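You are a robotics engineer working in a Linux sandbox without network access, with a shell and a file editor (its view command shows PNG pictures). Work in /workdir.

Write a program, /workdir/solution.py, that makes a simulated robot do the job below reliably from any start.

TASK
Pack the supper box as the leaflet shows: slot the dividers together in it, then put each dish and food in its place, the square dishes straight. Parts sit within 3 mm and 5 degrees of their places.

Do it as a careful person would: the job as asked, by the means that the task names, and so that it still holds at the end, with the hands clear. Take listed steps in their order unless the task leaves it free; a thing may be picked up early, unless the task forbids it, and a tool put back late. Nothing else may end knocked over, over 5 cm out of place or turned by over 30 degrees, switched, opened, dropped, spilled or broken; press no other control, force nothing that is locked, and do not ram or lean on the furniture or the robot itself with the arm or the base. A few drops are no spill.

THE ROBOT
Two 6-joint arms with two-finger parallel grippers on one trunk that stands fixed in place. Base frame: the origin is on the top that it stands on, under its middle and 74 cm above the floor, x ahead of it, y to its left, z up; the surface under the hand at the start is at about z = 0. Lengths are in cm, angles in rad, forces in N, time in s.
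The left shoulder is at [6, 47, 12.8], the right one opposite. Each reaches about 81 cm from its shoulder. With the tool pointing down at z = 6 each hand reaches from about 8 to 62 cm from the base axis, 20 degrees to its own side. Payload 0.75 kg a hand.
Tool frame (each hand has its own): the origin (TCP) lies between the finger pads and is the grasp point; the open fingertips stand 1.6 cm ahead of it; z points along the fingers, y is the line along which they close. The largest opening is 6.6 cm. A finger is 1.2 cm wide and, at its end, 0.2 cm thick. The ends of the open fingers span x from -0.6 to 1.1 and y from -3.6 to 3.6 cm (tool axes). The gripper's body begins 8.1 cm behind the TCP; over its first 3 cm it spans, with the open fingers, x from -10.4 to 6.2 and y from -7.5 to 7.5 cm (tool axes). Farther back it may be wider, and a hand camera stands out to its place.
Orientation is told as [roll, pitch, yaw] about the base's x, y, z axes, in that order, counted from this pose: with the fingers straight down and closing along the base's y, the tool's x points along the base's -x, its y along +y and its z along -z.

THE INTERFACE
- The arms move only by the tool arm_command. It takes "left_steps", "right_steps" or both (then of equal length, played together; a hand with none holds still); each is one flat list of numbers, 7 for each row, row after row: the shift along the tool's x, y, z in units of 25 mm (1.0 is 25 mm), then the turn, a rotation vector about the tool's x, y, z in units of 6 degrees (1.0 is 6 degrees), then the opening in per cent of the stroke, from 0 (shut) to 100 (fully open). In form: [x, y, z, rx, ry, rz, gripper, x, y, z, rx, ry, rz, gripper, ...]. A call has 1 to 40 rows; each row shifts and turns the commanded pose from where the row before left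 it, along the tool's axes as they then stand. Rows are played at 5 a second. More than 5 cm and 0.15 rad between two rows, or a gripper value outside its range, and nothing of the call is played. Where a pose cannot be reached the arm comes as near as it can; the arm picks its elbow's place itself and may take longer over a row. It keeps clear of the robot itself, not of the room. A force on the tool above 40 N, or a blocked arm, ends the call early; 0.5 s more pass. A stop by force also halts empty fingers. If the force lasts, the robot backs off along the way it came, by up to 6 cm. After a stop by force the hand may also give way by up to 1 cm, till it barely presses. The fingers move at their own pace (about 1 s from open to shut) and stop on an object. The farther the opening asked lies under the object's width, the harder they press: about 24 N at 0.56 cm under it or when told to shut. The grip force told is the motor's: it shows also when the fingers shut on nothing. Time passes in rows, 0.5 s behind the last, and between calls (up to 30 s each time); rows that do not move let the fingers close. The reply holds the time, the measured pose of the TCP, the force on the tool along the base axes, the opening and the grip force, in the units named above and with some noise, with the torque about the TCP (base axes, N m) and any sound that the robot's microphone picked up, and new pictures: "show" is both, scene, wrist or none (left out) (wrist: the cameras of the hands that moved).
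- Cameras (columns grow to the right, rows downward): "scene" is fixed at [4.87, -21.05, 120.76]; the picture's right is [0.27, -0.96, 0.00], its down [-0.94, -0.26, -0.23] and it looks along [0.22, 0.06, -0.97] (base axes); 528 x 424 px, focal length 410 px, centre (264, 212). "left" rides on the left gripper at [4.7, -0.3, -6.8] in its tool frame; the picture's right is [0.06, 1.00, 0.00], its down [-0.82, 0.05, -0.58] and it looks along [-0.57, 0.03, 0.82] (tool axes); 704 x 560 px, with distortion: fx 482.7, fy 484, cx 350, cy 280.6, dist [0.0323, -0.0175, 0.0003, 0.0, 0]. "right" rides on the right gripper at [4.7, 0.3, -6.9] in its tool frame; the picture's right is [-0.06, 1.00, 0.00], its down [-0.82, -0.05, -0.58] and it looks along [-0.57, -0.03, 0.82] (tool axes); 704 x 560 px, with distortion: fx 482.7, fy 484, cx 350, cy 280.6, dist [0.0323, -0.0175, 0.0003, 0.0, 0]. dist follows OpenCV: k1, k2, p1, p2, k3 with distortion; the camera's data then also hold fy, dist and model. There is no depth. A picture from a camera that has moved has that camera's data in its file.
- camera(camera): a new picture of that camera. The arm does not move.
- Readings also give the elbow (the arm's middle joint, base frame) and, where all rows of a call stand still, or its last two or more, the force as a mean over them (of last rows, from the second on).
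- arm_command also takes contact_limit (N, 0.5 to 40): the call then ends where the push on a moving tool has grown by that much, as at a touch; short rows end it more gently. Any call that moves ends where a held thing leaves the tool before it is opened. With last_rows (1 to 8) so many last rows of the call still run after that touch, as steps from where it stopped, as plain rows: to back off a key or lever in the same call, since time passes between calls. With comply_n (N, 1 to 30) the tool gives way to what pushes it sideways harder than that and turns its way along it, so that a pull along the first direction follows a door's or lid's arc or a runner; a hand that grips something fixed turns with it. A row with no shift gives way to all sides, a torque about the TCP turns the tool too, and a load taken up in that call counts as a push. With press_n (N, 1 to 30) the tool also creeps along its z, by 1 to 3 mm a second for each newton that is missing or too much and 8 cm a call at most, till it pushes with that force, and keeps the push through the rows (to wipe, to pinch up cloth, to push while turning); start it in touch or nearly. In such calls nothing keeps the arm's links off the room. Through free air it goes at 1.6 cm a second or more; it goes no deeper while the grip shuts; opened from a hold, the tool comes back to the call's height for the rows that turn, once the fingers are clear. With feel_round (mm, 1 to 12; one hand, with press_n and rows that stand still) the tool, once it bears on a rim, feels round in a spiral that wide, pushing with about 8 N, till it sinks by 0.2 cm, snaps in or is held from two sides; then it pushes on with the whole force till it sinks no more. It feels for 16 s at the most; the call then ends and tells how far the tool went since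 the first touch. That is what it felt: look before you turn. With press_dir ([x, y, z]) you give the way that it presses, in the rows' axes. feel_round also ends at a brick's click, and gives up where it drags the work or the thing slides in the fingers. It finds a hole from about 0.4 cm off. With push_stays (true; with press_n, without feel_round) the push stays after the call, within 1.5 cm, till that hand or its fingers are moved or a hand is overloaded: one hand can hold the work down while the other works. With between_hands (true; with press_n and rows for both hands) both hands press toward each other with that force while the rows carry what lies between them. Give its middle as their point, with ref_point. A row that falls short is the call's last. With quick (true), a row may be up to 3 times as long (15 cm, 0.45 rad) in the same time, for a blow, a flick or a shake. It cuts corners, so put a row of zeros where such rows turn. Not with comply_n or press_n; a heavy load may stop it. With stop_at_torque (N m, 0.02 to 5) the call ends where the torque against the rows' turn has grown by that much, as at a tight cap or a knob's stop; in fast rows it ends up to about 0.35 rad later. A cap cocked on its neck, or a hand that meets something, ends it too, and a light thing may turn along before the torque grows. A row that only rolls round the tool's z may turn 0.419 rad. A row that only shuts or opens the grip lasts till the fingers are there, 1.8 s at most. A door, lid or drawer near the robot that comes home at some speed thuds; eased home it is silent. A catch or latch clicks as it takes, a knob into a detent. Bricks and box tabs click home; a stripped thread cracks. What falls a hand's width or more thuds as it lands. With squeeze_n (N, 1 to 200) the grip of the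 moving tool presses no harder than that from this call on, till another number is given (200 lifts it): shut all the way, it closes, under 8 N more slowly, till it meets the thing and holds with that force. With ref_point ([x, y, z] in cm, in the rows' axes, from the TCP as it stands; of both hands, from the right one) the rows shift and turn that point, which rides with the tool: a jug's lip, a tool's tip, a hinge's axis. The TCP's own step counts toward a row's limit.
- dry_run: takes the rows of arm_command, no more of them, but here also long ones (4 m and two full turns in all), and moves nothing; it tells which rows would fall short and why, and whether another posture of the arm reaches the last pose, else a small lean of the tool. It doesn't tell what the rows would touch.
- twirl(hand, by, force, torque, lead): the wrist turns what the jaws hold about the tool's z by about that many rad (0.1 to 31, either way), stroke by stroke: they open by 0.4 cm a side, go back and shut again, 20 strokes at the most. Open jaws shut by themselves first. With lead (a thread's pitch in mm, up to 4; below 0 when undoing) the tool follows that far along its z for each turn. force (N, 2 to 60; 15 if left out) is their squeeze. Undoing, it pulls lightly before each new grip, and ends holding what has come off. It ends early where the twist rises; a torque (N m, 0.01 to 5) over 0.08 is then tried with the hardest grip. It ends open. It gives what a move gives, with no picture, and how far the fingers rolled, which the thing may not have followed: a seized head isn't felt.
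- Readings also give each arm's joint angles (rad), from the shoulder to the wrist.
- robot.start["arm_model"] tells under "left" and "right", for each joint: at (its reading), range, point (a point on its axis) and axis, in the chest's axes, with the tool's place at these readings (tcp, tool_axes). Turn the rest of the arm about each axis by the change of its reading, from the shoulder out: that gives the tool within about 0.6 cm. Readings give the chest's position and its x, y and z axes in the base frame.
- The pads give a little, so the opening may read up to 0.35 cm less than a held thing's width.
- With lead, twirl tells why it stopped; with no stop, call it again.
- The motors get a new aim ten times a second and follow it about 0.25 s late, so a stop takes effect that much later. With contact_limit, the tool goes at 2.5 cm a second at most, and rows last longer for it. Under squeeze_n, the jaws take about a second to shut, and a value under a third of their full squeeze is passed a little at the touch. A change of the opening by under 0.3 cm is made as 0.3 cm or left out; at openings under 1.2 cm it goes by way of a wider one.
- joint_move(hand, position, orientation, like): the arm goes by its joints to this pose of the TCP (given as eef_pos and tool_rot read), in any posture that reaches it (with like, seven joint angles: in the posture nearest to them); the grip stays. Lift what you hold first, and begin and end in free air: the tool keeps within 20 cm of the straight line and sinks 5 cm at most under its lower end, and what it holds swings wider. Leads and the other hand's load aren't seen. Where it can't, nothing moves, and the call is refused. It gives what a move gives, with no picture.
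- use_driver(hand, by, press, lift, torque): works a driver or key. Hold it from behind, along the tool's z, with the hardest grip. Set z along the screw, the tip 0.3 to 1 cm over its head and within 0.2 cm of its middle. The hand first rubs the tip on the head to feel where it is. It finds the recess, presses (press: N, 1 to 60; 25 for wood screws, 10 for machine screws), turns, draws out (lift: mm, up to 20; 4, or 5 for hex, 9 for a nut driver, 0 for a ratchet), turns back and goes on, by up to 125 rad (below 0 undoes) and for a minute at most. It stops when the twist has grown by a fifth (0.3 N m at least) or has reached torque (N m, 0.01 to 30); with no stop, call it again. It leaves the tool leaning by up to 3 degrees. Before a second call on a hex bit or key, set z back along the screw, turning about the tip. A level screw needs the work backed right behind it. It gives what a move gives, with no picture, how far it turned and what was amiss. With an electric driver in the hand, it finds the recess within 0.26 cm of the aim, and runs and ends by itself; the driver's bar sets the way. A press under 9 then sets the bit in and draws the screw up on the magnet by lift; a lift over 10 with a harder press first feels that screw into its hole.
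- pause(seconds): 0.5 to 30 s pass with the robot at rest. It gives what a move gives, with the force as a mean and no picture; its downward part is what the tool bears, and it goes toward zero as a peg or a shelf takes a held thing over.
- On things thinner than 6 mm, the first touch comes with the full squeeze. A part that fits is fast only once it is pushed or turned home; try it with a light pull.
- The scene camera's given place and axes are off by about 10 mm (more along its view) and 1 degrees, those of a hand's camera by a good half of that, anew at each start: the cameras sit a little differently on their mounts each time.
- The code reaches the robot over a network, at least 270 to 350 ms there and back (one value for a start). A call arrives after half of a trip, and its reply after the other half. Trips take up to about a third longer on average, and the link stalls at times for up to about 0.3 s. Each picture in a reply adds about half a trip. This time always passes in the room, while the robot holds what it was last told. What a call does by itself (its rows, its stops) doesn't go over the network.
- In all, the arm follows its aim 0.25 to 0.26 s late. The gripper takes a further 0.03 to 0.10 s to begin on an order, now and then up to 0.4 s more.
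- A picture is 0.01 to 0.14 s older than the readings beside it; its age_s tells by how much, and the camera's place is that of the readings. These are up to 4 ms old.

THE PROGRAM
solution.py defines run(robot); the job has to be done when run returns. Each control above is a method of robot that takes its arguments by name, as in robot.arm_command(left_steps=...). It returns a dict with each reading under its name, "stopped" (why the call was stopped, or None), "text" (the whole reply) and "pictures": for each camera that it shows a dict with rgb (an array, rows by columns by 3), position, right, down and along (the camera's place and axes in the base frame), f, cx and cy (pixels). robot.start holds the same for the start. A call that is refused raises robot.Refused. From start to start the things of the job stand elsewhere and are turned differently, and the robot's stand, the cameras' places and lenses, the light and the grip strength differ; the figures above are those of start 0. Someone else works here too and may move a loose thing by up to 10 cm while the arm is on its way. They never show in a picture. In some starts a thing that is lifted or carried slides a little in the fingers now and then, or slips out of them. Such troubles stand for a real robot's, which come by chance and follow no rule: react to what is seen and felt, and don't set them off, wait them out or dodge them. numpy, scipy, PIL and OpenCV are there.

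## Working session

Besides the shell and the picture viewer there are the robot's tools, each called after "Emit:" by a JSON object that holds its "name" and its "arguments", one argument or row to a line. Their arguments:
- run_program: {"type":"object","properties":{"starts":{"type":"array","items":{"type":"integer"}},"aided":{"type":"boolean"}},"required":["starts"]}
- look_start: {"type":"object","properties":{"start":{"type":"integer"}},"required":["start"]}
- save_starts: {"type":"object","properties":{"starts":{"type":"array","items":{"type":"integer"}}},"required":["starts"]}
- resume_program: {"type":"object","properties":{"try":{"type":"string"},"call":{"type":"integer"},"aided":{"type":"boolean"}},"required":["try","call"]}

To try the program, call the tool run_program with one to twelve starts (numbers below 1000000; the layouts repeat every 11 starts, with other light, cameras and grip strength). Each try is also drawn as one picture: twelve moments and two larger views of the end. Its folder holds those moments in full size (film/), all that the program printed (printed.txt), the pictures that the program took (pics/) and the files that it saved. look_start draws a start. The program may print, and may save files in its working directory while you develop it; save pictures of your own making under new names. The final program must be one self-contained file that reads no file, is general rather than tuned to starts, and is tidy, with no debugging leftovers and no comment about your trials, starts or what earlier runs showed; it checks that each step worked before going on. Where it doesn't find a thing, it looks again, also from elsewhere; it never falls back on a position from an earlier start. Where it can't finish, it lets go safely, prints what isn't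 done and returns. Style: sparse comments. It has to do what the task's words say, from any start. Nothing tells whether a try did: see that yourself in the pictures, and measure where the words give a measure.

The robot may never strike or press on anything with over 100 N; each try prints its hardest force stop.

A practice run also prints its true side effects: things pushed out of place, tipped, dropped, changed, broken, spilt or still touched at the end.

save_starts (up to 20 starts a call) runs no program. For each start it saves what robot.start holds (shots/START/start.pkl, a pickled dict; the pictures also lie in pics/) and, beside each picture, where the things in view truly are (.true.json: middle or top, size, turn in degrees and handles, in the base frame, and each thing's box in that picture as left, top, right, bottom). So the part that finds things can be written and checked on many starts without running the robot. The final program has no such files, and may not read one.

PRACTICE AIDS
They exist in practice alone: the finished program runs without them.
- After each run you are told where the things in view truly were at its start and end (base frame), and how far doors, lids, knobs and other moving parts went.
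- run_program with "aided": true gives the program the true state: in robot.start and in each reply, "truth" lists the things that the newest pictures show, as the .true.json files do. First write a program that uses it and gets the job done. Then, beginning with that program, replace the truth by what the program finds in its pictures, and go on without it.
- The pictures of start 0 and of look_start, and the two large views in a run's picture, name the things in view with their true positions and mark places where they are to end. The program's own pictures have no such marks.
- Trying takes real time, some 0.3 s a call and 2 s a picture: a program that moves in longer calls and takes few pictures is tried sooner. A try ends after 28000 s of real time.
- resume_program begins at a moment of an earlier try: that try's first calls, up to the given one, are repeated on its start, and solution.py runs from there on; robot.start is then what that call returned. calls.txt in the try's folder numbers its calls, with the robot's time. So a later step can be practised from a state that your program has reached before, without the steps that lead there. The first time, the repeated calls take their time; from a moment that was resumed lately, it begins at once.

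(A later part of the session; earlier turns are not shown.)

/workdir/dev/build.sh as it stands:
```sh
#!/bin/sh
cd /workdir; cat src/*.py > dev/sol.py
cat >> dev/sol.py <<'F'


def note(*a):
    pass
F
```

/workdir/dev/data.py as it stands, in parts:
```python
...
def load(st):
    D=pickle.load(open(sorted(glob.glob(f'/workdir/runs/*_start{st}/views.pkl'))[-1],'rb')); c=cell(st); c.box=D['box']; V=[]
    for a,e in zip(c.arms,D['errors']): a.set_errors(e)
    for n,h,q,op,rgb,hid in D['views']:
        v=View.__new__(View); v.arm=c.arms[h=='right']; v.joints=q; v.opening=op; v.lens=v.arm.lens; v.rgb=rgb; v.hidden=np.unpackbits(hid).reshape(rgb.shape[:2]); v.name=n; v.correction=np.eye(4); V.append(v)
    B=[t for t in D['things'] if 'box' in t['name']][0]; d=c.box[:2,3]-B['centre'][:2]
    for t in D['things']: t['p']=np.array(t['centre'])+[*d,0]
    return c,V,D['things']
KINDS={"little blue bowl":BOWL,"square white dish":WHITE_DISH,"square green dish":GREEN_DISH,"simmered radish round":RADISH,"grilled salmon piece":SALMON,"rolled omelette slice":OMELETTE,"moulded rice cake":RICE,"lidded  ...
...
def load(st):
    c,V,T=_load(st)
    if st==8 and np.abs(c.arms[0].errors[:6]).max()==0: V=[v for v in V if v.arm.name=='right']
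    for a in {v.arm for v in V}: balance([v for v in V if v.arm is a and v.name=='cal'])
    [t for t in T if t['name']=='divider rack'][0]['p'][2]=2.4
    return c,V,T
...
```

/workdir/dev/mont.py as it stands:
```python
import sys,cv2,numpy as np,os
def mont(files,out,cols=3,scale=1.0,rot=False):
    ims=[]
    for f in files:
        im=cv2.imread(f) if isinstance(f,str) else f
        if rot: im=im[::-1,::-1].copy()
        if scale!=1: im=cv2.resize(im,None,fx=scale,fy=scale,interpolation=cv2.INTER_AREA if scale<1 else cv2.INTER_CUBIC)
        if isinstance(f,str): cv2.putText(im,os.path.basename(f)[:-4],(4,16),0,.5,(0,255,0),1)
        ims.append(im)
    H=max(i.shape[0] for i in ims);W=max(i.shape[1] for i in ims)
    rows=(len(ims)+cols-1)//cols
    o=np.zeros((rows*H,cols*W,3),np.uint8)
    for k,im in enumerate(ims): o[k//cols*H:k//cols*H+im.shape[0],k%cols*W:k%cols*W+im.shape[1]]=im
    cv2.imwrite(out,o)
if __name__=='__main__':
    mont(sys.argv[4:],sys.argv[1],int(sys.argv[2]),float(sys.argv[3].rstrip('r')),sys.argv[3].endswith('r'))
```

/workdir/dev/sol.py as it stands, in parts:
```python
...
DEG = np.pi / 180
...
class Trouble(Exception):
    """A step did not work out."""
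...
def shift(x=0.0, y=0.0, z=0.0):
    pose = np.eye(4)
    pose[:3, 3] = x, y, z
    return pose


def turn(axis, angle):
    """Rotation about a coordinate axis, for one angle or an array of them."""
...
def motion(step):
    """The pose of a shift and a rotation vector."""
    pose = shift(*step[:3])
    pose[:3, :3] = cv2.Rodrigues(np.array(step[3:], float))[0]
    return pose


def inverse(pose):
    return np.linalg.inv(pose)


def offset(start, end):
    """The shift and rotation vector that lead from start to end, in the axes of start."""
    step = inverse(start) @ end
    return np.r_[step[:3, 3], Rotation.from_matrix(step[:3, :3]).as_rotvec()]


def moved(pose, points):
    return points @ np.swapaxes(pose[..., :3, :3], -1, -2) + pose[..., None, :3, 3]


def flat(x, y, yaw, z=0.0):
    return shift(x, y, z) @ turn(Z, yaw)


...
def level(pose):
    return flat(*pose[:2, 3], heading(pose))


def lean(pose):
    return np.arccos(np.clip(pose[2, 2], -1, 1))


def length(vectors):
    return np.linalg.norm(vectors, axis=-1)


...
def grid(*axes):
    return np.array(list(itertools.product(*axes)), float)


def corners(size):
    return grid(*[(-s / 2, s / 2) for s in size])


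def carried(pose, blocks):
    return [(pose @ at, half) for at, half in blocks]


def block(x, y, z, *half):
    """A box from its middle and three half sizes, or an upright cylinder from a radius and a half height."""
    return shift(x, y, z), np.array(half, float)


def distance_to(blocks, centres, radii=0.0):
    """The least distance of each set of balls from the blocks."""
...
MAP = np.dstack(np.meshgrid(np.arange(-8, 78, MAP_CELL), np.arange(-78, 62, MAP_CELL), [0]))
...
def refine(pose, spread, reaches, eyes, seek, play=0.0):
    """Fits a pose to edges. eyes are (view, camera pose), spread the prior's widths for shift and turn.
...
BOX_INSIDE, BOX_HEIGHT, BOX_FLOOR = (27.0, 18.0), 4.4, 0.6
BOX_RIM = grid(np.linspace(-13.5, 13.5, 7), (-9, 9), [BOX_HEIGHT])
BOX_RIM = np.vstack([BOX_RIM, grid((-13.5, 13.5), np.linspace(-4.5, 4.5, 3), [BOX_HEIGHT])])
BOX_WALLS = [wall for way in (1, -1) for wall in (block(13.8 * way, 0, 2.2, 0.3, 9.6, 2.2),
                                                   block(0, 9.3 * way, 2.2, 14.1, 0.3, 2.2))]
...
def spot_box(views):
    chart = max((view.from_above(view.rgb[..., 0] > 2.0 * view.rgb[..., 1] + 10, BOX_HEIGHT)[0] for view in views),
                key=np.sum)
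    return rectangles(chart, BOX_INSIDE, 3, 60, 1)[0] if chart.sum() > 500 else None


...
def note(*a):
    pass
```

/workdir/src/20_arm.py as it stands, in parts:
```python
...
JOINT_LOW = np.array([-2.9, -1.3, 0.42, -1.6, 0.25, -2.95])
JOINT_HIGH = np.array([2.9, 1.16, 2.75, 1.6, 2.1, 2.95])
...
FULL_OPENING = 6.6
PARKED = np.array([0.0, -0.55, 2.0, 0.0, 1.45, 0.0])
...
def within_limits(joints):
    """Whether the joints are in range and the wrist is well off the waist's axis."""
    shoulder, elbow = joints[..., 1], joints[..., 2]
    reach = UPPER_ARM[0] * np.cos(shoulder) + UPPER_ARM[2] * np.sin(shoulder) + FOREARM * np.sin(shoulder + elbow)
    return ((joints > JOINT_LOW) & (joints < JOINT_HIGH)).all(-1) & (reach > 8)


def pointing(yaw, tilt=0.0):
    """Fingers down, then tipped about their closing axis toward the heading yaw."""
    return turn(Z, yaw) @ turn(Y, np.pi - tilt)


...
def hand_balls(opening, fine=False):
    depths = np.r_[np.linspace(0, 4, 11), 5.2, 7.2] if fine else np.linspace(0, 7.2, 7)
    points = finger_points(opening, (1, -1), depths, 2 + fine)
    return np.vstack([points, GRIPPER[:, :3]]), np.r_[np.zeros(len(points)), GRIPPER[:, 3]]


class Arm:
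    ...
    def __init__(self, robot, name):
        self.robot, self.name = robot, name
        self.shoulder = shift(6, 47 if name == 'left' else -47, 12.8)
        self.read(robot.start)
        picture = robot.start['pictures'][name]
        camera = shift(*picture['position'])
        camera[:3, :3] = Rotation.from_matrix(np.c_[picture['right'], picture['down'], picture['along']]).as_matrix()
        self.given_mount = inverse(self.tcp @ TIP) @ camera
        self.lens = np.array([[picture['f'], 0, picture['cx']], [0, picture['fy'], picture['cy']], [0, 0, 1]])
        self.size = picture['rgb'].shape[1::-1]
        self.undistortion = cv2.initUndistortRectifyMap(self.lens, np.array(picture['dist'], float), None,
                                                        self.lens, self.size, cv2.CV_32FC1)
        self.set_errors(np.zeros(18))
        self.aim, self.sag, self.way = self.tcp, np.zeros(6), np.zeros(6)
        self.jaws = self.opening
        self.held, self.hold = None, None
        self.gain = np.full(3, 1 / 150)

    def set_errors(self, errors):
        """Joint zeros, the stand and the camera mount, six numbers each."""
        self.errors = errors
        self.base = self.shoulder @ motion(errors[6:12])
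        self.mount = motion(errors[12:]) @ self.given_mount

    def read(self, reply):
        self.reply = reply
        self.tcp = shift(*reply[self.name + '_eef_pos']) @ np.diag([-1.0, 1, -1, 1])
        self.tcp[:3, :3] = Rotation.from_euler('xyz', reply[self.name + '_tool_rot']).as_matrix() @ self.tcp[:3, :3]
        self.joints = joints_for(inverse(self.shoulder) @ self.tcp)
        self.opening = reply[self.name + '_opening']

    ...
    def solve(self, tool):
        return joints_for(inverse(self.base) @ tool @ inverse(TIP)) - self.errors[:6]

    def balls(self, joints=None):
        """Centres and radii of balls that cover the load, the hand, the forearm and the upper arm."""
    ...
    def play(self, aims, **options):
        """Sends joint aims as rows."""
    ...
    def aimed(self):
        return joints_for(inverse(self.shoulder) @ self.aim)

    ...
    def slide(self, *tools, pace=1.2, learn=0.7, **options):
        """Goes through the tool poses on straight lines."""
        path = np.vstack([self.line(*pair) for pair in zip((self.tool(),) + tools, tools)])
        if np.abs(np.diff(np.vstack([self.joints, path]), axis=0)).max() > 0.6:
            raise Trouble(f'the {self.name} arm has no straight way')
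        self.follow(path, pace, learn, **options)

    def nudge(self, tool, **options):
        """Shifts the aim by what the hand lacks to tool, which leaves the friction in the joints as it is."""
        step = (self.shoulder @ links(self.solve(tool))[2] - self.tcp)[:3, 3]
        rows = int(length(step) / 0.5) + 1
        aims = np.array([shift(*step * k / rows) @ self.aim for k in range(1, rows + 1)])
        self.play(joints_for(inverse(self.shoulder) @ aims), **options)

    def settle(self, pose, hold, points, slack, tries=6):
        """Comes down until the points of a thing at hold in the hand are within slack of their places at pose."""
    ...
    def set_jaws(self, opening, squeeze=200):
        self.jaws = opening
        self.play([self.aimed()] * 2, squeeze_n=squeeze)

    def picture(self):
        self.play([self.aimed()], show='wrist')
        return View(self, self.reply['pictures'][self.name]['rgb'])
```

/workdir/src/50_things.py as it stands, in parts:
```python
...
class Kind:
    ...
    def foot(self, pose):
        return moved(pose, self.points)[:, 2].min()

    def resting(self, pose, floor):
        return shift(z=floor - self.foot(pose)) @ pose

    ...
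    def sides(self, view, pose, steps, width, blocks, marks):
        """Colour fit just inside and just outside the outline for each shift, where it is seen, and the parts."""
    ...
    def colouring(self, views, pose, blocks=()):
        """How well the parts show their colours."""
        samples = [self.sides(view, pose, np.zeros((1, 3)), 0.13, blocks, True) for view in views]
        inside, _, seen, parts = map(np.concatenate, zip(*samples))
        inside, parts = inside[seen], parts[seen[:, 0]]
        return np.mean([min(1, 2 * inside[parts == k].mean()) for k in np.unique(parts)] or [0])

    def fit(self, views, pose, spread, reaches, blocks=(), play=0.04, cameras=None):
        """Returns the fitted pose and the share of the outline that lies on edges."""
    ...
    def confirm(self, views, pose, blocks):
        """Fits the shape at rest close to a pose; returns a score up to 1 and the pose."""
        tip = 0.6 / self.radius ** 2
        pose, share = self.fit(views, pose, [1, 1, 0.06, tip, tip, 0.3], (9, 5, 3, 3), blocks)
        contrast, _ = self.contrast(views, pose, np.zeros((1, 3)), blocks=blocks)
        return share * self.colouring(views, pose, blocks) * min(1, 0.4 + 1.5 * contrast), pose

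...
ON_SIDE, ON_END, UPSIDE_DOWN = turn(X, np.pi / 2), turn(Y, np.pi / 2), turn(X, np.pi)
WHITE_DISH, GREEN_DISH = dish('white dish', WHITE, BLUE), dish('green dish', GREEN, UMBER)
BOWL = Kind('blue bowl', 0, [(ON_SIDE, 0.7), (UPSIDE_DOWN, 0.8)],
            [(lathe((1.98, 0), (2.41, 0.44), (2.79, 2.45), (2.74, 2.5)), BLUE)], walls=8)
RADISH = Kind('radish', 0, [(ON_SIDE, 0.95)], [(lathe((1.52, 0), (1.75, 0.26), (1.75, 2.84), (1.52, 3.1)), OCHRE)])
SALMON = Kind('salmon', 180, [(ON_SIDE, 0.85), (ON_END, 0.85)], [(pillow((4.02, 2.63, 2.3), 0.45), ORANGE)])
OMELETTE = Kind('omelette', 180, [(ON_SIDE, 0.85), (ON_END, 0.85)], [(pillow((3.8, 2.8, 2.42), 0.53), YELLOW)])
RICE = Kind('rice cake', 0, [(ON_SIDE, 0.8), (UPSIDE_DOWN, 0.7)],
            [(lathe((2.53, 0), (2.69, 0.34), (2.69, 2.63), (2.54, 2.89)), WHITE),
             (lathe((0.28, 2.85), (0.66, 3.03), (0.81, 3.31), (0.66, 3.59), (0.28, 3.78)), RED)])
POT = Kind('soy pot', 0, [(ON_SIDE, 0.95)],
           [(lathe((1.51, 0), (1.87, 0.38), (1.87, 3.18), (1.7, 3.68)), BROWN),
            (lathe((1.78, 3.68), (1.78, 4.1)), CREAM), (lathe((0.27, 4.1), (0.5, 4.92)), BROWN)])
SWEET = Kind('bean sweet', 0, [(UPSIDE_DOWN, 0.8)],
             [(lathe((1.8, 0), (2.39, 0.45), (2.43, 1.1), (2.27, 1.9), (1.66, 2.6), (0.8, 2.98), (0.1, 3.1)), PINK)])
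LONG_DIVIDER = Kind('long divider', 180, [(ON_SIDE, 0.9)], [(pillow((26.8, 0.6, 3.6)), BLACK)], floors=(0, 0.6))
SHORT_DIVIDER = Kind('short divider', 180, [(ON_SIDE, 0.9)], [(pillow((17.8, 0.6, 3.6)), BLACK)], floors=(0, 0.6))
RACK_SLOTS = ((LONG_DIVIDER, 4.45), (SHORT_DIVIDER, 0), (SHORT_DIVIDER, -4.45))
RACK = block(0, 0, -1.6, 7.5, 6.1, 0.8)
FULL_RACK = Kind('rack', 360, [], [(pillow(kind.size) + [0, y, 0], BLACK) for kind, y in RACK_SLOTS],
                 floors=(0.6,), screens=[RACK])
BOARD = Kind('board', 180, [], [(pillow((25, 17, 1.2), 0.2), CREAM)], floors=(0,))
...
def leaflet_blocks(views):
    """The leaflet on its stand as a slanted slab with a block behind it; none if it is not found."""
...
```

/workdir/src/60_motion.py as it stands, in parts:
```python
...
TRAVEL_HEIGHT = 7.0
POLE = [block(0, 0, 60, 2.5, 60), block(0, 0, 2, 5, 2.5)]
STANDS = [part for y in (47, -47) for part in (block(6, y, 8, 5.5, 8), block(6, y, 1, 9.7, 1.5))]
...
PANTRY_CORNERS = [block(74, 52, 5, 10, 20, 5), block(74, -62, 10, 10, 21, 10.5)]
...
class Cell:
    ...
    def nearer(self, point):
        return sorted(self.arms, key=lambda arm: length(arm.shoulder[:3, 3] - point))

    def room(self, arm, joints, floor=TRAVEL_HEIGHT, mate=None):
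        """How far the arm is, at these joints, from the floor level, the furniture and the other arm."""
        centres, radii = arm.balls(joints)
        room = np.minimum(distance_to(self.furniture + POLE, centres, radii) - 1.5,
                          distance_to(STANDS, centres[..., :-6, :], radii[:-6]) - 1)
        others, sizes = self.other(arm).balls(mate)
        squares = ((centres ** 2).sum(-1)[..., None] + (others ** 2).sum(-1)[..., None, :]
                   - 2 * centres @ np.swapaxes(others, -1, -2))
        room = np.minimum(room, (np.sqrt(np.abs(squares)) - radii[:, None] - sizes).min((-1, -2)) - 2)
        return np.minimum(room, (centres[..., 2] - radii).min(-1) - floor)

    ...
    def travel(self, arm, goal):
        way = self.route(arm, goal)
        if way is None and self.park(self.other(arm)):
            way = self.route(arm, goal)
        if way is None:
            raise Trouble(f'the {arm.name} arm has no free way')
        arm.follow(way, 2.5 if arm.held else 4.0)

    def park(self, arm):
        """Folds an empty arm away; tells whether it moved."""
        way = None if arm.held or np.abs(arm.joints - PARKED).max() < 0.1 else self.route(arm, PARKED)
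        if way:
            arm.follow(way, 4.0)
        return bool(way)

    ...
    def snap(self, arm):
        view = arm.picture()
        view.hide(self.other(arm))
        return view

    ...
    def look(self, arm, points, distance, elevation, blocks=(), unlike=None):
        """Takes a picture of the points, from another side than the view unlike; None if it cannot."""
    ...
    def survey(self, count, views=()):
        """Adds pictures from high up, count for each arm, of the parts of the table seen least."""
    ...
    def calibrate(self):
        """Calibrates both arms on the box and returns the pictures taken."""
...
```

```bash
cd /workdir && export OMP_NUM_THREADS=1 && cat > src/70_job.py <<'E'

# ---------------------------------------------------------------- the job

def grips(width, height, depth, offsets=(0,), attitude=np.eye(4), fee=0.0):
    """Tool poses in a thing's frame that reach depth beyond a point at height, with their widths and costs."""
    return [(attitude @ shift(along, 0, height) @ pointing(0, tilt * DEG) @ shift(z=depth), width,
             fee + (tilt / 35) ** 2 + (along / 5) ** 2)
            for along in offsets for tilt in (0, 15, -15, 30, -30, 40, -40, 50, -50)]


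class Thing:
    """Something to be packed: its place in the box, the ways to grip it, and where it was last seen."""

    def __init__(self, kind, x, y, raised, squeeze, ways, yaw=0.0):
        self.kind, self.squeeze = kind, squeeze
        self.place = flat(x, y, yaw, BOX_FLOOR + raised + kind.size[2] / 2)
        self.spins = turn(Z, np.arange(0, 6.28, kind.period or 15 * DEG))
        if kind is RADISH:
            self.spins = np.vstack([self.spins, self.spins @ UPSIDE_DOWN])
        tools, self.widths, self.fees = map(np.array, zip(*ways))
        self.grips = self.spins @ tools[:, None]
        self.divider = kind in (LONG_DIVIDER, SHORT_DIVIDER)
        self.pose, self.sure = None, False


def supper():
    """The things in the order of the leaflet."""
    def dish_grips(width, rim, depth):
        return grips(width, rim, depth) + grips(width - 0.2, 0, 0.4, attitude=UPSIDE_DOWN, fee=6)

    def slice_grips(kind):
        return grips(kind.size[1], 0.3, 0.25) + grips(kind.size[0], 0.3, 0.25, attitude=turn(Z, np.pi / 2), fee=0.7)

    def round_grips(width, height):
        return grips(width, height, 0.3) + grips(width, -height, 0.3, attitude=UPSIDE_DOWN, fee=6)

    short = grips(0.6, 0.9, 0.4, (2.8, -2.8, 5.5, -5.5))
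    column, row, dish_floor = 9.2, 4.65, 0.3
    return [Thing(LONG_DIVIDER, 0, 0, 0, 200, grips(0.6, 0.9, 0.4, (0, 2.3, -2.3, 7, -7))),
            Thing(SHORT_DIVIDER, -4.6, 0, 0, 200, short, np.pi / 2),
            Thing(SHORT_DIVIDER, 4.6, 0, 0, 200, short, np.pi / 2),
            Thing(GREEN_DISH, column, row, 0, 10, dish_grips(5.6, 0.9, 0.6)),
            Thing(WHITE_DISH, 0, row, 0, 10, dish_grips(5.6, 0.9, 0.6)),
            Thing(BOWL, -column, row, 0, 10, dish_grips(5.3, 1.25, 0.8)),
            Thing(OMELETTE, column, row, dish_floor, 4, slice_grips(OMELETTE)),
            Thing(SALMON, 0, row, dish_floor, 4, slice_grips(SALMON)),
            Thing(RADISH, -column, row, dish_floor, 4, grips(3.5, 0.85, 0.3)),
            Thing(SWEET, column, -row, 0, 4, round_grips(4.8, -0.3)),
            Thing(POT, 0, -row, 0, 8, round_grips(3.75, -0.15)),
            Thing(RICE, -column, -row, 0, 4, round_grips(5.25, -0.1))]


def strain(arm, tools):
    """How hard it is for an arm to come down to each tool pose; inf where it cannot."""
    joints, slant = arm.solve(np.array([tools, shift(z=TRAVEL_HEIGHT) @ tools])), np.abs(tools[..., 2, 1])
    good = within_limits(joints).all(0) & (np.ptp(joints, axis=0).max(-1) < 1) & (slant < 0.45)
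    return np.where(good, stiffness(joints).sum(0) + 20 * slant ** 2, np.inf)


def stiffness(joints):
    """A cost that grows toward the ends of the joints' ranges."""
    return np.exp(np.minimum(np.abs(joints - (JOINT_LOW + JOINT_HIGH) / 2) - (JOINT_HIGH - JOINT_LOW) / 2, 1) / 0.15).sum(-1)


def cheapest(costs):
    return np.unravel_index(np.argmin(costs), np.shape(costs))


class Finder(Cell):
    """Keeps track of the box and the things."""

    def __init__(self, robot):
        super().__init__(robot)
        self.things, self.fixtures = supper(), []

    def obstacles(self, but=None, sure=False):
        things = [thing for thing in self.things if thing is not but and thing.pose is not None and thing.sure >= sure]
        return (carried(self.box, BOX_WALLS) + self.fixtures
                + [part for thing in things for part in carried(thing.pose, thing.kind.blocks)])

    def in_box(self, pose):
        return (np.abs((inverse(self.box) @ pose)[:2, 3]) < np.array(BOX_INSIDE) / 2 + 1).all()

    def in_place(self, thing):
        steps = np.array([offset(self.box @ thing.place @ spin, thing.pose) for spin in thing.spins])
        step = steps[length(steps[:, 3:]).argmin()]
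        note('miss', thing.kind.name, step[:3], step[3:] / DEG)
        ends = length(step[3:5]) * thing.kind.size[0] / 2 * thing.divider
        return (length(step[:2]) < 0.2 and abs(step[2]) + ends < 0.25 and length(step[3:5]) < 6 * DEG
                and abs(step[5]) * bool(thing.kind.period) < 3 * DEG)

    def take_stock(self):
        """Calibrates, then notes where everything seems to be."""
        views = self.calibrate()
        self.box = self.box @ turn(Z, np.pi * (self.box[0, 1] < 0))
        leaflet = leaflet_blocks(views)
        if leaflet:
            self.furniture = leaflet + PANTRY_CORNERS
        taken = [(self.box, np.array([14.4, 9.9, BOX_HEIGHT]))] + leaflet + POLE + STANDS
        for _, pose in BOARD.spot(views, taken, 2)[:1]:
            self.fixtures += carried(pose, BOARD.blocks)
        for _, pose in FULL_RACK.spot(views, taken, 2)[:1]:
            self.fixtures += carried(pose, [RACK])
            taken += carried(pose, FULL_RACK.blocks)
            for thing, (_, y) in zip(self.things, RACK_SLOTS):
                thing.pose = pose @ shift(y=y)
        found = [(score, thing, pose) for thing in self.things[3:] for score, pose in thing.kind.spot(views, taken, 4)]
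        for _, thing, pose in sorted(found, key=first, reverse=True):
            if thing.pose is None and all(other.pose is None or length((other.pose - pose)[:2, 3]) > 3
                                          for other in self.things):
                thing.pose = pose

    def anchor(self, view):
        """Corrects the camera pose of a picture by the box in it."""
        screens = [part for thing in self.things if thing.pose is not None and not thing.divider
                   for part in carried(thing.pose, thing.kind.blocks)]
        screens += [part for arm in self.arms if arm.held for part in carried(arm.tool() @ arm.hold, arm.held.kind.blocks)]
        screens = carried(inverse(self.box), screens)
        divided = all(thing.pose is not None and self.in_box(thing.pose) for thing in self.things[:3])
        seen, share, matches = refine(self.box, [0.4, 0.4, 0.15, 0.005, 0.005, 0.012], (25, 12, 6, 3, 3), [(view, view.camera)],
                                      functools.partial(match_box, blocks=screens, divided=divided))
        step = offset(self.box, seen)
        note('anchor', view, share, matches[0].sought, step[:3], step[3:] / DEG)
        if share < 0.4 or length(step[:2]) > 1 or abs(step[5]) > 3 * DEG:
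            self.find_box()
            raise Trouble('the box was not where it had been')
        view.correction = self.box @ inverse(seen)

    def find_box(self):
        arms = [arm for arm in self.nearer(self.box[:3, 3]) if not arm.held]
        for spread in (1, 1.5):
            views = self.inspect(moved(self.box, BOX_RIM * [spread, spread, 1]), 32 * spread, arms, [])
            for start in filter(np.any, [self.box, spot_box(views)]):
                start = start @ turn(Z, np.pi * (start[:2, 0] @ self.box[:2, 0] < 0))
                box, share, _ = refine(start, [2, 2, 0, 0, 0, 0.1], (45, 25, 12, 6, 3, 3),
                                       [(view, view.camera) for view in views], match_box, 0.1)
                note('find_box', share, offset(self.box, box))
                if share > 0.6:
                    for thing in self.things:
                        if thing.pose is not None and self.in_box(thing.pose):
                            thing.pose = box @ inverse(self.box) @ thing.pose
                    self.box = box
                    return
        raise Trouble('the box was not found again')

    def inspect(self, points, distance, arms, blocks):
        """Two pictures of the points from different sides."""
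        for elevation, farther in ((60, 8), (35, 22)):
            for arm in arms:
                self.park(self.other(arm))
                top = self.look(arm, points, (distance, distance + farther), (elevation, 90), blocks)
                side = top and self.look(arm, points, (distance, distance + 20), (35, 75), blocks, top)
                if side:
                    return [top, side]
        raise Trouble('no camera can look there')

    def examine(self, thing, pose):
        """Looks for a thing at and around a pose; tells whether it is there."""
        kind, blocks = thing.kind, self.obstacles(thing, sure=True)
        views = self.inspect(moved(pose, corners(kind.size + [1.5, 1.5, 0])), 18 + 0.45 * kind.size[0],
                             self.nearer(pose[:3, 3]), blocks)
        for view in views if self.in_box(pose) else ():
            self.anchor(view)
        score, found = kind.confirm(views, pose, blocks)
        if score < 0.6:
            score, found = max([(score, found), *kind.spot(views, blocks, 2, length(MAP - pose[:3, 3]) < 14)], key=first)
        note('examine', kind, views, score, found)
        if score > 0.4:
            thing.pose, thing.sure = found, length((found - pose)[:3, 3]) < 3
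        return score > 0.4

    def locate(self, thing):
        """Finds a thing where it was last, else nearby, else anywhere on the table."""
        last, thing.pose = thing.pose, None if thing.pose is None else thing.pose
        if last is not None and self.examine(thing, last):
            return
        thing.pose = None
        for count in (0, 2, 4)[last is None:]:
            views = self.survey(count) if count else self.inspect(last[:3, 3] + grid((-12, 0, 12), (-12, 0, 12), [0]), 36,
                                                                  self.nearer(last[:3, 3]), [])
            for score, pose in thing.kind.spot(views, self.obstacles(thing, sure=True), 4)[:1 + count // 2]:
                if score > 0.15 and self.examine(thing, pose):
                    return
        raise Trouble(f'the {thing.kind.name} was not found')
E
cat > src/80_packer.py <<'E'


class Packer(Finder):
    """Moves the things to their places."""

    def effort(self, arm, tools, widths, thing):
        """The cost of each tool pose (inf where it is barred) and the gap around the hand there."""
        costs, blocks = strain(arm, tools), self.obstacles(thing)
        gaps = np.full(costs.shape, -1.0)
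        for width in np.unique(widths):
            chosen = np.isfinite(costs) & (widths == width)
            if chosen.any():
                points, radii = hand_balls(width + 0.4, fine=True)
                points = moved(tools[chosen], points)
                middle = points[:, 0].mean(0)[None]
                near = [part for part in blocks if distance_to([part], middle) < 25 + np.ptp(points[:, 0], axis=0).max()]
                free = ((points[..., 2] - radii).min(-1) > 0.05) & (self.leeway(*arm.balls(arm.solve(tools[chosen]))) > -0.8)
                gaps[chosen] = np.where(free, distance_to(near, points, radii), -1)
        return np.where(gaps > -0.3, costs + 3 * np.maximum(0.8 - gaps, 0) ** 2, np.inf), gaps

    def onward(self, arm, thing):
        """For each way to grip a thing, the cost of getting it to its place from there."""
        costs, _ = self.effort(arm, self.box @ thing.place @ thing.grips, thing.widths[:, None], thing)
        return thing.fees + np.minimum(costs.min(1), 9)

    def above(self, arm, tool):
        centres, radii = arm.balls(arm.solve(tool))
        return shift(z=max(TRAVEL_HEIGHT + 0.6 - (centres[:, 2] - radii).min(), 0)) @ tool

    def rise(self, arm):
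        tool = self.above(arm, arm.tool())
        if tool[2, 3] > arm.tool()[2, 3] + 0.5:
            arm.slide(tool, learn=0)

    def choose(self, thing):
        """The arm, grip, width and opening that promise most."""
        options = []
        for arm in self.arms:
            costs, gaps = self.effort(arm, thing.pose @ thing.grips, thing.widths[:, None], thing)
            costs += self.onward(arm, thing)[:, None] + self.random.uniform(0, 0.3, costs.shape)
            way, spin = cheapest(costs)
            opening = min(thing.widths[way] + 0.4 + np.clip(gaps[way, spin], 0, 1.6), FULL_OPENING)
            options.append((costs[way, spin], arm, thing.grips[way, spin], thing.widths[way], opening))
        cost, *choice = min(options, key=first)
        note('choose', thing.kind.name, [option[0] for option in options], choice[0].name, lean(choice[1] @ UPSIDE_DOWN) / DEG, choice[1][:3, 3], choice[2:])
        if np.isinf(cost):
            raise Trouble(f'the {thing.kind.name} is out of reach')
        return choice

    def take(self, arm, thing, pose, grip, width, standoff):
        """From the standoff, looks at a thing once more, goes in and grips it."""
        kind, hold = thing.kind, inverse(grip)
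        view = self.snap(arm)
        tip = 0.1 / kind.radius
        seen, share = kind.fit([view], pose, [0.4, 0.4, 0.15, tip, tip, 0.3 / kind.radius], (30, 14, 6, 3, 3),
                               self.obstacles(thing), 0)
        note('take', kind, view, share, kind.colouring([view], seen), seen, offset(pose, seen))
        if share < 0.4 or kind.colouring([view], seen) < 0.3:
            raise Trouble(f'the {kind.name} was not where it had been')
        if not kind.period:
            seen = shift(*(seen - pose)[:3, 3]) @ pose
        arm.settle(standoff @ seen @ grip, np.eye(4), corners((1, width, 0)), 0.15)
        arm.nudge(seen @ grip)
        arm.set_jaws(0, thing.squeeze)
        note('gripped', arm.opening, width, offset(seen @ grip, arm.tool()))
        if abs(arm.opening - width + 0.1) > min(0.6, 0.7 * width):
            arm.set_jaws(min(width + 1.5, FULL_OPENING))
            raise Trouble(f'the {kind.name} was not gripped well')
        arm.held, arm.hold, arm.width, thing.pose = thing, hold, width, None

    def pick(self, thing):
        thing.sure = False
        arm, grip, width, opening = self.choose(thing)
        self.park(self.other(arm))
        tool, arm.jaws = thing.pose @ grip, opening
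        top = moved(thing.pose, thing.kind.points)[:, 2].max()
        standoff = shift(z=top + 1 - tool[2, 3])
        self.travel(arm, arm.solve(self.above(arm, tool)))
        arm.slide(standoff @ tool)
        self.take(arm, thing, thing.pose, grip, width, standoff)
        self.rise(arm)

    def release(self, arm, gap):
        thing, pose = arm.held, arm.tool() @ arm.hold
        arm.set_jaws(min(arm.width + 0.4 + np.clip(gap, 0, 1), FULL_OPENING))
        arm.held, thing.pose = None, pose

    def gauge(self, arm):
        """Measures with an arm's own camera how a thing sits in its hand; returns the picture."""
        kind, view = arm.held.kind, self.snap(arm)
        hold, share = kind.fit([view], arm.hold, [0.3, 0.1, 0.2, 0.02, 0.1, 0.03], (40, 20, 10, 5, 3, 3), play=0,
                               cameras=[arm.mount])
        note('gauge', kind, view, share, arm.tool() @ hold, (hold - arm.hold)[:3, 3], offset(arm.hold, hold)[3:] / DEG)
        if share > 0.4:
            arm.hold = hold
        return view

    def watch(self, arm, anchored):
        """Measures with the other arm's camera how a thing sits in the hand; returns the pictures."""
        kind, pose = arm.held.kind, arm.tool() @ arm.hold
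        points = np.vstack([moved(pose, kind.hull)] + [moved(self.box, BOX_RIM)] * anchored)
        views = self.inspect(points, 20 + 0.3 * kind.size[0], [self.other(arm)], [])
        for view in views if anchored else ():
            self.anchor(view)
        seen, share = kind.fit(views, pose, [0.5, 0.5, 0.4, 0.05, 0.05, 0.03], (30, 14, 6, 3, 3), play=0.02 if anchored else 0.1)
        note('watch', kind, views, share, seen, offset(pose, seen)[:3], offset(pose, seen)[3:] / DEG)
        if share < 0.4:
            raise Trouble(f'the {kind.name} cannot be seen in the hand')
        arm.hold = inverse(arm.tool()) @ seen
        return views

    def put(self, arm, place, gap):
        kind = arm.held.kind
        self.park(self.other(arm))
        self.travel(arm, arm.solve(self.above(arm, place @ inverse(arm.hold))))
        view = self.gauge(arm)
        if self.in_box(place):
            self.anchor(view)
        aim = inverse(view.correction) @ place
        arm.slide(shift(z=BOX_HEIGHT + 0.7 - kind.foot(aim)) @ aim @ inverse(arm.hold))
        arm.settle(shift(z=0.4) @ aim, arm.hold, corners(kind.size * [0.7, 0.7, 0]), [0.07, 0.07, 0.2])
        arm.nudge(aim @ inverse(arm.hold))
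        note('put', offset(aim, arm.tool() @ arm.hold))
        self.release(arm, gap)
        self.rise(arm)

    def insert(self, arm, place):
        """Lowers a divider into its slots while the other arm looks on."""
        kind = arm.held.kind
        ends, clear = grid((-kind.size[0] / 2, kind.size[0] / 2), [0], [-1.8]), BOX_HEIGHT - BOX_FLOOR
        self.travel(arm, arm.solve(self.above(arm, place @ inverse(arm.hold))))
        arm.slide(shift(z=clear + 2) @ place @ inverse(arm.hold))
        views = self.watch(arm, True)
        arm.settle(shift(z=clear + 0.5) @ place, arm.hold, ends, [0.05, 0.09, 0.2])
        arm.nudge(shift(z=clear - 1.2) @ place @ inverse(arm.hold))
        view = self.snap(views[-1].arm)
        view.correction, pose = views[-1].correction, arm.tool() @ arm.hold
        seen, share = kind.fit([view], pose, [0.05, 0.05, 0.5, 0.03, 0.03, 0.003], (14, 6, 3, 3), carried(self.box, BOX_WALLS), 0)
        note('entered', kind, view, share, seen, moved(inverse(place) @ pose, ends) - ends, moved(inverse(place) @ seen, ends) - ends)
        if (moved(seen, ends)[:, 2] > BOX_HEIGHT - 0.6).any():
            raise Trouble(f'the {kind.name} did not enter its slots')
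        arm.nudge(shift(z=-0.3) @ place @ inverse(arm.hold))
        note('seated', offset(place, arm.tool() @ arm.hold))
        self.release(arm, 1)
        self.rise(arm)

    def relay(self, arm):
        """A free place on the table from which a thing gets on best, and the gap there; None if there is none."""
        thing = arm.held
        spots = self.random.uniform([8, -45, -np.pi], [58, 45, np.pi], (1500, 3))
        poses = np.array([flat(*spot, thing.kind.size[2] / 2) for spot in spots])
        blocks = self.obstacles(thing) + self.furniture + POLE + STANDS
        poses = poses[distance_to(blocks, poses[:, None, :3, 3]) > thing.kind.radius + 2.5]
        poses = poses[np.isfinite(strain(arm, poses @ inverse(arm.hold)))][:150]
        costs, gaps = self.effort(arm, poses @ inverse(arm.hold), arm.width, thing)
        costs += np.min([(strain(other, poses[:, None, None] @ thing.grips).min(2) + self.onward(other, thing)).min(1)
                         for other in self.arms], 0)
        note('relay', len(poses), costs.min(initial=np.inf))
        return (poses[costs.argmin()], gaps[costs.argmin()]) if np.isfinite(costs).any() else None

    def meeting(self, giver):
        """The giver's joints, and a grip and width for the other hand, for a handover in the air."""
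        thing, taker = giver.held, self.other(giver)
        mine, radii = hand_balls(giver.opening + 1)
        theirs = moved(giver.hold @ thing.grips, np.array([hand_balls(width + 2)[0] for width in thing.widths])[:, None])
        apart = np.min([(length(theirs - centre) - radii - radius).min(-1) for centre, radius in zip(mine, radii)], 0)
        fees = self.onward(taker, thing)[:, None] + np.maximum(3 - apart, 0) + np.where(apart > 1, 0, np.inf)
        ways, spins = np.unravel_index(np.argsort(fees, None)[:40], fees.shape)
        poses = np.array([shift(*self.random.uniform([18, -20, 14], [45, 20, 32])) @ turn(Z, self.random.uniform(0, 2 * np.pi))
                          @ motion(np.r_[0, 0, 0, self.random.normal(0, self.random.choice([0.1, 1]), 3)]) for _ in range(3000)])
        joints = giver.solve(poses @ inverse(giver.hold))
        poses, joints = poses[within_limits(joints)], joints[within_limits(joints)]
        tools = poses[:, None] @ thing.grips[ways, spins]
        reaches = taker.solve(np.array([tools, tools @ shift(z=-8)]))
        costs = np.where(within_limits(reaches).all(0), stiffness(reaches).sum(0), np.inf)
        costs += fees[ways, spins] + (2 * stiffness(joints) + 1 - poses[:, 2, 2])[:, None]
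        for k, j in zip(*np.unravel_index(np.argsort(costs, None)[:300], costs.shape)):
            if (np.isfinite(costs[k, j]) and self.room(taker, reaches[1, k, j], mate=joints[k]) > 1
                    and self.room(giver, joints[k], mate=reaches[1, k, j]) > 1):
                note('meeting', costs[k, j], apart[ways[j], spins[j]], poses[k][:3, 3], lean(poses[k]) / DEG)
                return joints[k], thing.grips[ways[j], spins[j]], thing.widths[ways[j]]
        raise Trouble(f'the {thing.kind.name} cannot be handed over')

    def hand_over(self, giver):
        thing, taker = giver.held, self.other(giver)
        joints, grip, width = self.meeting(giver)
        self.park(taker)
        self.travel(giver, joints)
        self.watch(giver, False)
        pose, taker.jaws = giver.tool() @ giver.hold, min(width + 2.2, FULL_OPENING)
        tool = pose @ grip
        self.travel(taker, taker.solve(tool @ shift(z=-8)))
        standoff = shift(*-(1 - moved(inverse(grip), thing.kind.points)[:, 2].min().clip(-3, 0)) * tool[:3, 2])
        taker.slide(standoff @ tool)
        self.take(taker, thing, pose, grip, width, standoff)
        self.release(giver, 1)
        thing.pose = None
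        giver.slide(giver.tool() @ shift(z=-7), learn=0)

    def deliver(self, arm):
        """Takes what an arm holds to its place, or passes it on."""
        thing = arm.held
        places = self.box @ thing.place @ thing.spins
        costs, gaps = self.effort(arm, places @ inverse(arm.hold), arm.width, thing)
        best = costs.argmin()
        note('deliver', thing.kind.name, arm.name, costs[best], gaps[best])
        if np.isfinite(costs[best]):
            return self.insert(arm, places[best]) if thing.divider else self.put(arm, places[best], gaps[best])
        spot = None if thing.divider else self.relay(arm)
        return self.put(arm, *spot) if spot else self.hand_over(arm)

    def recover(self):
        """Notes a lost load and lifts the hands."""
        for arm in self.arms:
            if arm.held:
                arm.play([arm.aimed()] * 4)
                if arm.opening < 0.3 * arm.width:
                    thing, pose = arm.held, level(arm.tool() @ arm.hold)
                    arm.held, thing.pose = None, thing.kind.resting(pose, 0)
            self.rise(arm)

    def pack(self, thing):
        """Works on a thing until it is seen in its place."""
        for _ in range(30):
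            note('step', self, thing)
            try:
                holders = [arm for arm in self.arms if arm.held]
                if holders:
                    self.deliver(holders[0])
                elif not thing.sure:
                    self.locate(thing)
                elif self.in_place(thing):
                    return
                else:
                    self.pick(thing)
            except Trouble as trouble:
                print(f'{thing.kind.name}: {trouble}')
                self.recover()
        raise Trouble(f'the {thing.kind.name} is not in its place')
E
python3 - <<'E'
def sub(f,a,b):
    s=open(f).read(); assert s.count(a)==1,(f,a,s.count(a)); open(f,'w').write(s.replace(a,b))
sub('src/60_motion.py','''        centres, radii = arm.balls(joints)
        room = np.minimum(distance_to(self.furniture + POLE, centres, radii) - 1.5,
                          distance_to(STANDS, centres[..., :-6, :], radii[:-6]) - 1)
''','''        centres, radii = arm.balls(joints)
        room = self.leeway(centres, radii)
''')
sub('src/60_motion.py','''    def room(self, arm''','''    def leeway(self, centres, radii):
        return np.minimum(distance_to(self.furniture + POLE, centres, radii) - 1.5,
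                          distance_to(STANDS, centres[..., :-6, :], radii[:-6]) - 1)

    def room(self, arm''')
sub('src/20_arm.py',"self.held, self.hold = None, None","self.held, self.hold, self.width = None, None, None")
sub('src/50_things.py','''        contrast, _ = self.contrast(views, pose, np.zeros((1, 3)), blocks=blocks)
''','''        if 0.3 < share < 0.8 and len(views) > 1:
            loose = [1, 1, 0.6] + [0.8 / self.radius] * 3
            leaning, better = self.fit(views, pose, loose, (9, 9, 5, 3, 3), blocks)
            pose, share = (leaning, better - 0.12) if better - 0.12 > share else (pose, share)
        contrast, _ = self.contrast(views, pose, np.zeros((1, 3)), blocks=blocks)
''')
E
sh dev/build.sh
cat > w/tplan.py <<'E'
exec(open('/workdir/dev/data.py').read())
import pickle
NAMES={v:k for k,v in KINDS.items()}; NAMES.update({LONG_DIVIDER:'long divider',SHORT_DIVIDER:'short divider'})
for st in map(int,sys.argv[1:]):
    class R: start=pickle.load(open(f'/workdir/shots/{st}/start.pkl','rb'))
    D=pickle.load(open(sorted(glob.glob(f'/workdir/runs/*_start{st}/views.pkl'))[-1],'rb')); T=D['things']; c=Packer(R); c.box=D['box']
    c.box=c.box@turn(Z,np.pi*(c.box[0,1]<0))
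    for a,e in zip(c.arms,D['errors']): a.set_errors(e); a.joints=PARKED
    P=lambda t:flat(*t['centre'][:2],t['yaw']*DEG,t['centre'][2])@(turn(Y,np.pi/2) if t['tilt']>60 else np.eye(4))
    L=[t for t in T if t['name']=='leaflet'][0]
    c.furniture=carried(P(L),[(shift(y=-2.65) @ turn(X, 62 * DEG) @ shift(z=-2), np.array([21.2, 15, 2.1])),block(0, 4, -3, 21.2, 6, 10)])+PANTRY_CORNERS
    c.fixtures=carried(P([t for t in T if t['name']=='food board'][0]),BOARD.blocks)+carried(shift(z=1.6)@P([t for t in T if t['name']=='divider rack'][0]),[RACK])
    used=[]
    for th in c.things:
        t=[t for t in sorted(T,key=lambda t:-t['centre'][0]) if t['name']==NAMES[th.kind] and not any(t is u for u in used)][0]; used.append(t); th.pose=P(t); th.sure=True
    s=''; t0=time.time()
    for th in c.things:
        s+=' | '+th.kind.name[:6]
        try:
          for it in range(5):
            if not any(a.held for a in c.arms):
                arm,grip,w,op=c.choose(th); arm.held,arm.hold,arm.width,arm.opening=th,inverse(grip),w,w; s+=' %s%d'%(arm.name[0].upper(),round(lean(grip@UPSIDE_DOWN)/DEG))
                if th.divider: s+='@%.0f'%abs(grip[0,3])
                if op-w<.8: s+='(o%.1f)'%(op-w)
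            places=c.box@th.place@th.spins; costs,gaps=c.effort(arm,places@inverse(arm.hold),arm.width,th); b=costs.argmin()
            if np.isfinite(costs[b]): s+=' c%.1f'%costs[b]+(' g%.2f'%gaps[b] if gaps[b]<.3 else ''); th.pose=places[b]; arm.held=None; break
            spot=None if th.divider else c.relay(arm)
            if spot: th.pose=spot[0]; arm.held=None; s+=' T(%.0f,%.0f)'%tuple(th.pose[:2,3])
            else:
                q,grip,w=c.meeting(arm); arm.held=None; arm=c.other(arm); arm.held,arm.hold,arm.width,arm.opening=th,inverse(grip),w,w; s+=' H%d@%.0f'%(round(lean(grip@UPSIDE_DOWN)/DEG),abs(grip[0,3]))
        except Trouble as e:
            s+=' !!'+str(e)
            for a in c.arms: a.held=None
            th.pose=c.box@th.place
    print(st,'%.0fs'%(time.time()-t0),s,flush=True)
E
python3 w/tplan.py 0 1 2 3 4 5 & python3 w/tplan.py 6 7 8 9 10 > w/f.txt; wait; cat w/f.txt
```

```text
0 1s  | long d L30@2 c0.7 | short  R40@5 c0.4 | short  R30@5 c0.6 | green  R30 c3.3 g-0.24 | white  R30 c2.8 g-0.12 | blue b R0 c0.3 | omelet R0 c0.1 | salmon R0 c0.1 | radish R0 c0.8 | bean s R0 c0.4 | soy po R0 c0.0 | rice c R0 c0.2
1 1s  | long d L15@0 c0.2 | short  L0@3 c0.2 | short  L30@3 c0.3 | green  L40 c4.3 g-0.24 | white  L15 c3.1 g-0.06 | blue b L0 c0.3 | omelet R15 c0.4 | salmon R30 c0.7 | radish R40 c2.2 g0.16 | bean s R0 c0.5 | soy po R15 c0.1 | rice c R30 c2.8 g-0.06
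2 1s  | long d R40@7 c0.1 | short  L15@3 c0.3 | short  L30@3 c0.3 | green  R0 c1.4 g0.12 | white  R15 c1.8 g0.04 | blue b L15 c0.6 | omelet R0 c0.2 | salmon R0 c0.1 | radish R15 c1.0 g0.22 | bean s R0 c0.4 | soy po R40(o0.6) c0.3 | rice c R0 c0.2
3 1s  | long d L40@0 c0.5 | short  L15@3 c0.3 | short  L30@3 c1.0 | green  L40 c4.1 g-0.24 | white  R15 c1.8 g0.04 | blue b R15 c0.3 | omelet R0(o0.6) c0.2 | salmon R0 c0.1 | radish R130 c3.4 g-0.21 | bean s R0 c0.4 | soy po R40 c0.7 | rice c R0 c0.2
4 1s  | long d L15@2 c0.5 | short  L15@3 c0.1 | short  L30@3 c0.3 | green  L30 c3.7 g-0.24 | white  L15 c1.9 g0.04 | blue b L0 c0.2 | omelet R0 c0.2 | salmon R0 c0.1 | radish R15 c1.1 g0.22 | bean s R0 c0.4 | soy po R0 c0.0 | rice c R0 c0.2
5 1s  | long d L30@0 c0.4 | short  R30@3 c0.0 | short  R30@3 c0.1 | green  R40 c3.3 g-0.24 | white  L30 c4.1 g-0.24 | blue b R0 c0.2 | omelet R0 c0.1 | salmon R0 c0.1 | radish R0 c0.7 | bean s R15 c1.2 g0.16 | soy po R0 c0.0 | rice c R0 c0.2
6 1s  | long d L15@0 c0.4 | short  L15@3 c0.1 | short  L0@3 H40@3 c0.1 | green  L40 c4.4 g-0.24 | white  L15 c3.2 g-0.06 | blue b L0 c0.2 | omelet R0 c0.2 | salmon R15 c2.1 g-0.03 | radish R15 c1.2 g0.23 | bean s R0 c0.4 | soy po R15 c0.0 | rice c R0 c0.4
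7 1s  | long d L15@2 c0.3 | short  L15@3 c0.1 | short  L40@3 c0.7 | green  R40 c3.6 g-0.29 | white  !!the white dish is out of reach | blue b R15 c0.3 | omelet R0 c0.1 | salmon R0 c0.1 | radish R0 c0.8 | bean s R0 c0.5 | soy po R0 c0.0 | rice c R0 c0.3
8 1s  | long d L0@0 c0.0 | short  L0@3 c0.0 | short  L0@3 c0.0 | green  L0 c1.4 g0.12 | white  L0 c1.4 g0.12 | blue b L0 c0.1 | omelet L30 c0.5 | salmon R30 c2.2 g-0.04 | radish R15 c1.3 g0.23 | bean s R0 c0.7 | soy po R0 c0.1 | rice c R0 c0.3
9 1s  | long d L15@0 c0.1 | short  L15@3 c0.1 | short  L15@3 c0.0 | green  L0 c1.7 g0.12 | white  L15 c2.0 g0.04 | blue b L30 c1.7 g0.11 | omelet R0 c0.2 | salmon R15 c0.2 | radish R30 c1.4 g0.17 | bean s R15 c1.6 g0.16 | soy po R30 c0.2 | rice c R40 c3.4 g-0.19
10 1s  | long d L40@0 c0.4 | short  L30@3 c0.4 | short  R30@5 c0.8 | green  L50 c4.9 g-0.24 | white  L30 c3.5 g-0.24 | blue b R15 c0.3 | omelet R15 c0.2 | salmon R15 c0.2 | radish R0 c0.6 | bean s R0 c0.4 | soy po R0 c0.0 | rice c R0 c0.2
```

```bash
cd /workdir && export OMP_NUM_THREADS=1 && cat > w/lay.py <<'E'
exec(open('/workdir/dev/data.py').read())
import json
for st in range(11):
    D=pickle.load(open(sorted(glob.glob(f'/workdir/runs/*_start{st}/views.pkl'))[-1],'rb'))
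    print(st,' '.join('%s(%.0f,%.0f|%.1f,%.1f)'%(t['name'][:14],*t['centre'][:2],t['size'][0],t['size'][2]) for t in sorted(D['things'],key=lambda t:t['centre'][1]) if t['name'] not in KINDS and not any(w in t['name'] for w in('divider','box','board','leaflet'))))
c,V,T=load(7); mont([v.rgb[...,::-1] for v in V if 'white' in v.name]+[cv2.imread(glob.glob('/workdir/shots/7/pics/*scene.png')[0])],'/workdir/w/a.png',3,.7)
E
python3 w/lay.py
```

```text
0 pickled shallo(68,-75|6.6,9.0) rice vinegar b(69,-65|6.2,20.0) rice seasoning(68,35|4.8,9.5) pickled plums (69,44|7.0,8.5)
1 pickled shallo(73,-60|6.6,9.0) rice vinegar b(74,-50|6.2,20.0) rice seasoning(73,50|4.8,9.5)
2 pickled shallo(68,-75|6.6,9.0) rice vinegar b(69,-65|6.2,20.0) rice seasoning(68,35|4.8,9.5) pickled plums (69,44|7.0,8.5)
3 pickled shallo(73,-75|6.6,9.0) rice vinegar b(74,-65|6.2,20.0) rice seasoning(73,35|4.8,9.5) pickled plums (74,44|7.0,8.5)
4 pickled shallo(68,-70|6.6,9.0) rice vinegar b(69,-60|6.2,20.0) rice seasoning(68,40|4.8,9.5) pickled plums (69,49|7.0,8.5)
5 pickled shallo(68,-75|6.6,9.0) rice vinegar b(69,-65|6.2,20.0) rice seasoning(68,35|4.8,9.5) pickled plums (69,44|7.0,8.5)
6 pickled shallo(73,-70|6.6,9.0) rice vinegar b(74,-60|6.2,20.0) rice seasoning(73,40|4.8,9.5)
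7 rice vinegar b(74,-60|6.2,20.0) rice seasoning(73,40|4.8,9.5) pickled plums (74,49|7.0,8.5)
8 pickled shallo(68,-55|6.6,9.0) rice vinegar b(69,-45|6.2,20.0)
9 pickled shallo(73,-60|6.6,9.0) rice vinegar b(74,-50|6.2,20.0) rice seasoning(73,50|4.8,9.5) pickled plums (74,59|7.0,8.5)
10 rice vinegar b(74,-65|6.2,20.0) rice seasoning(73,35|4.8,9.5)
```

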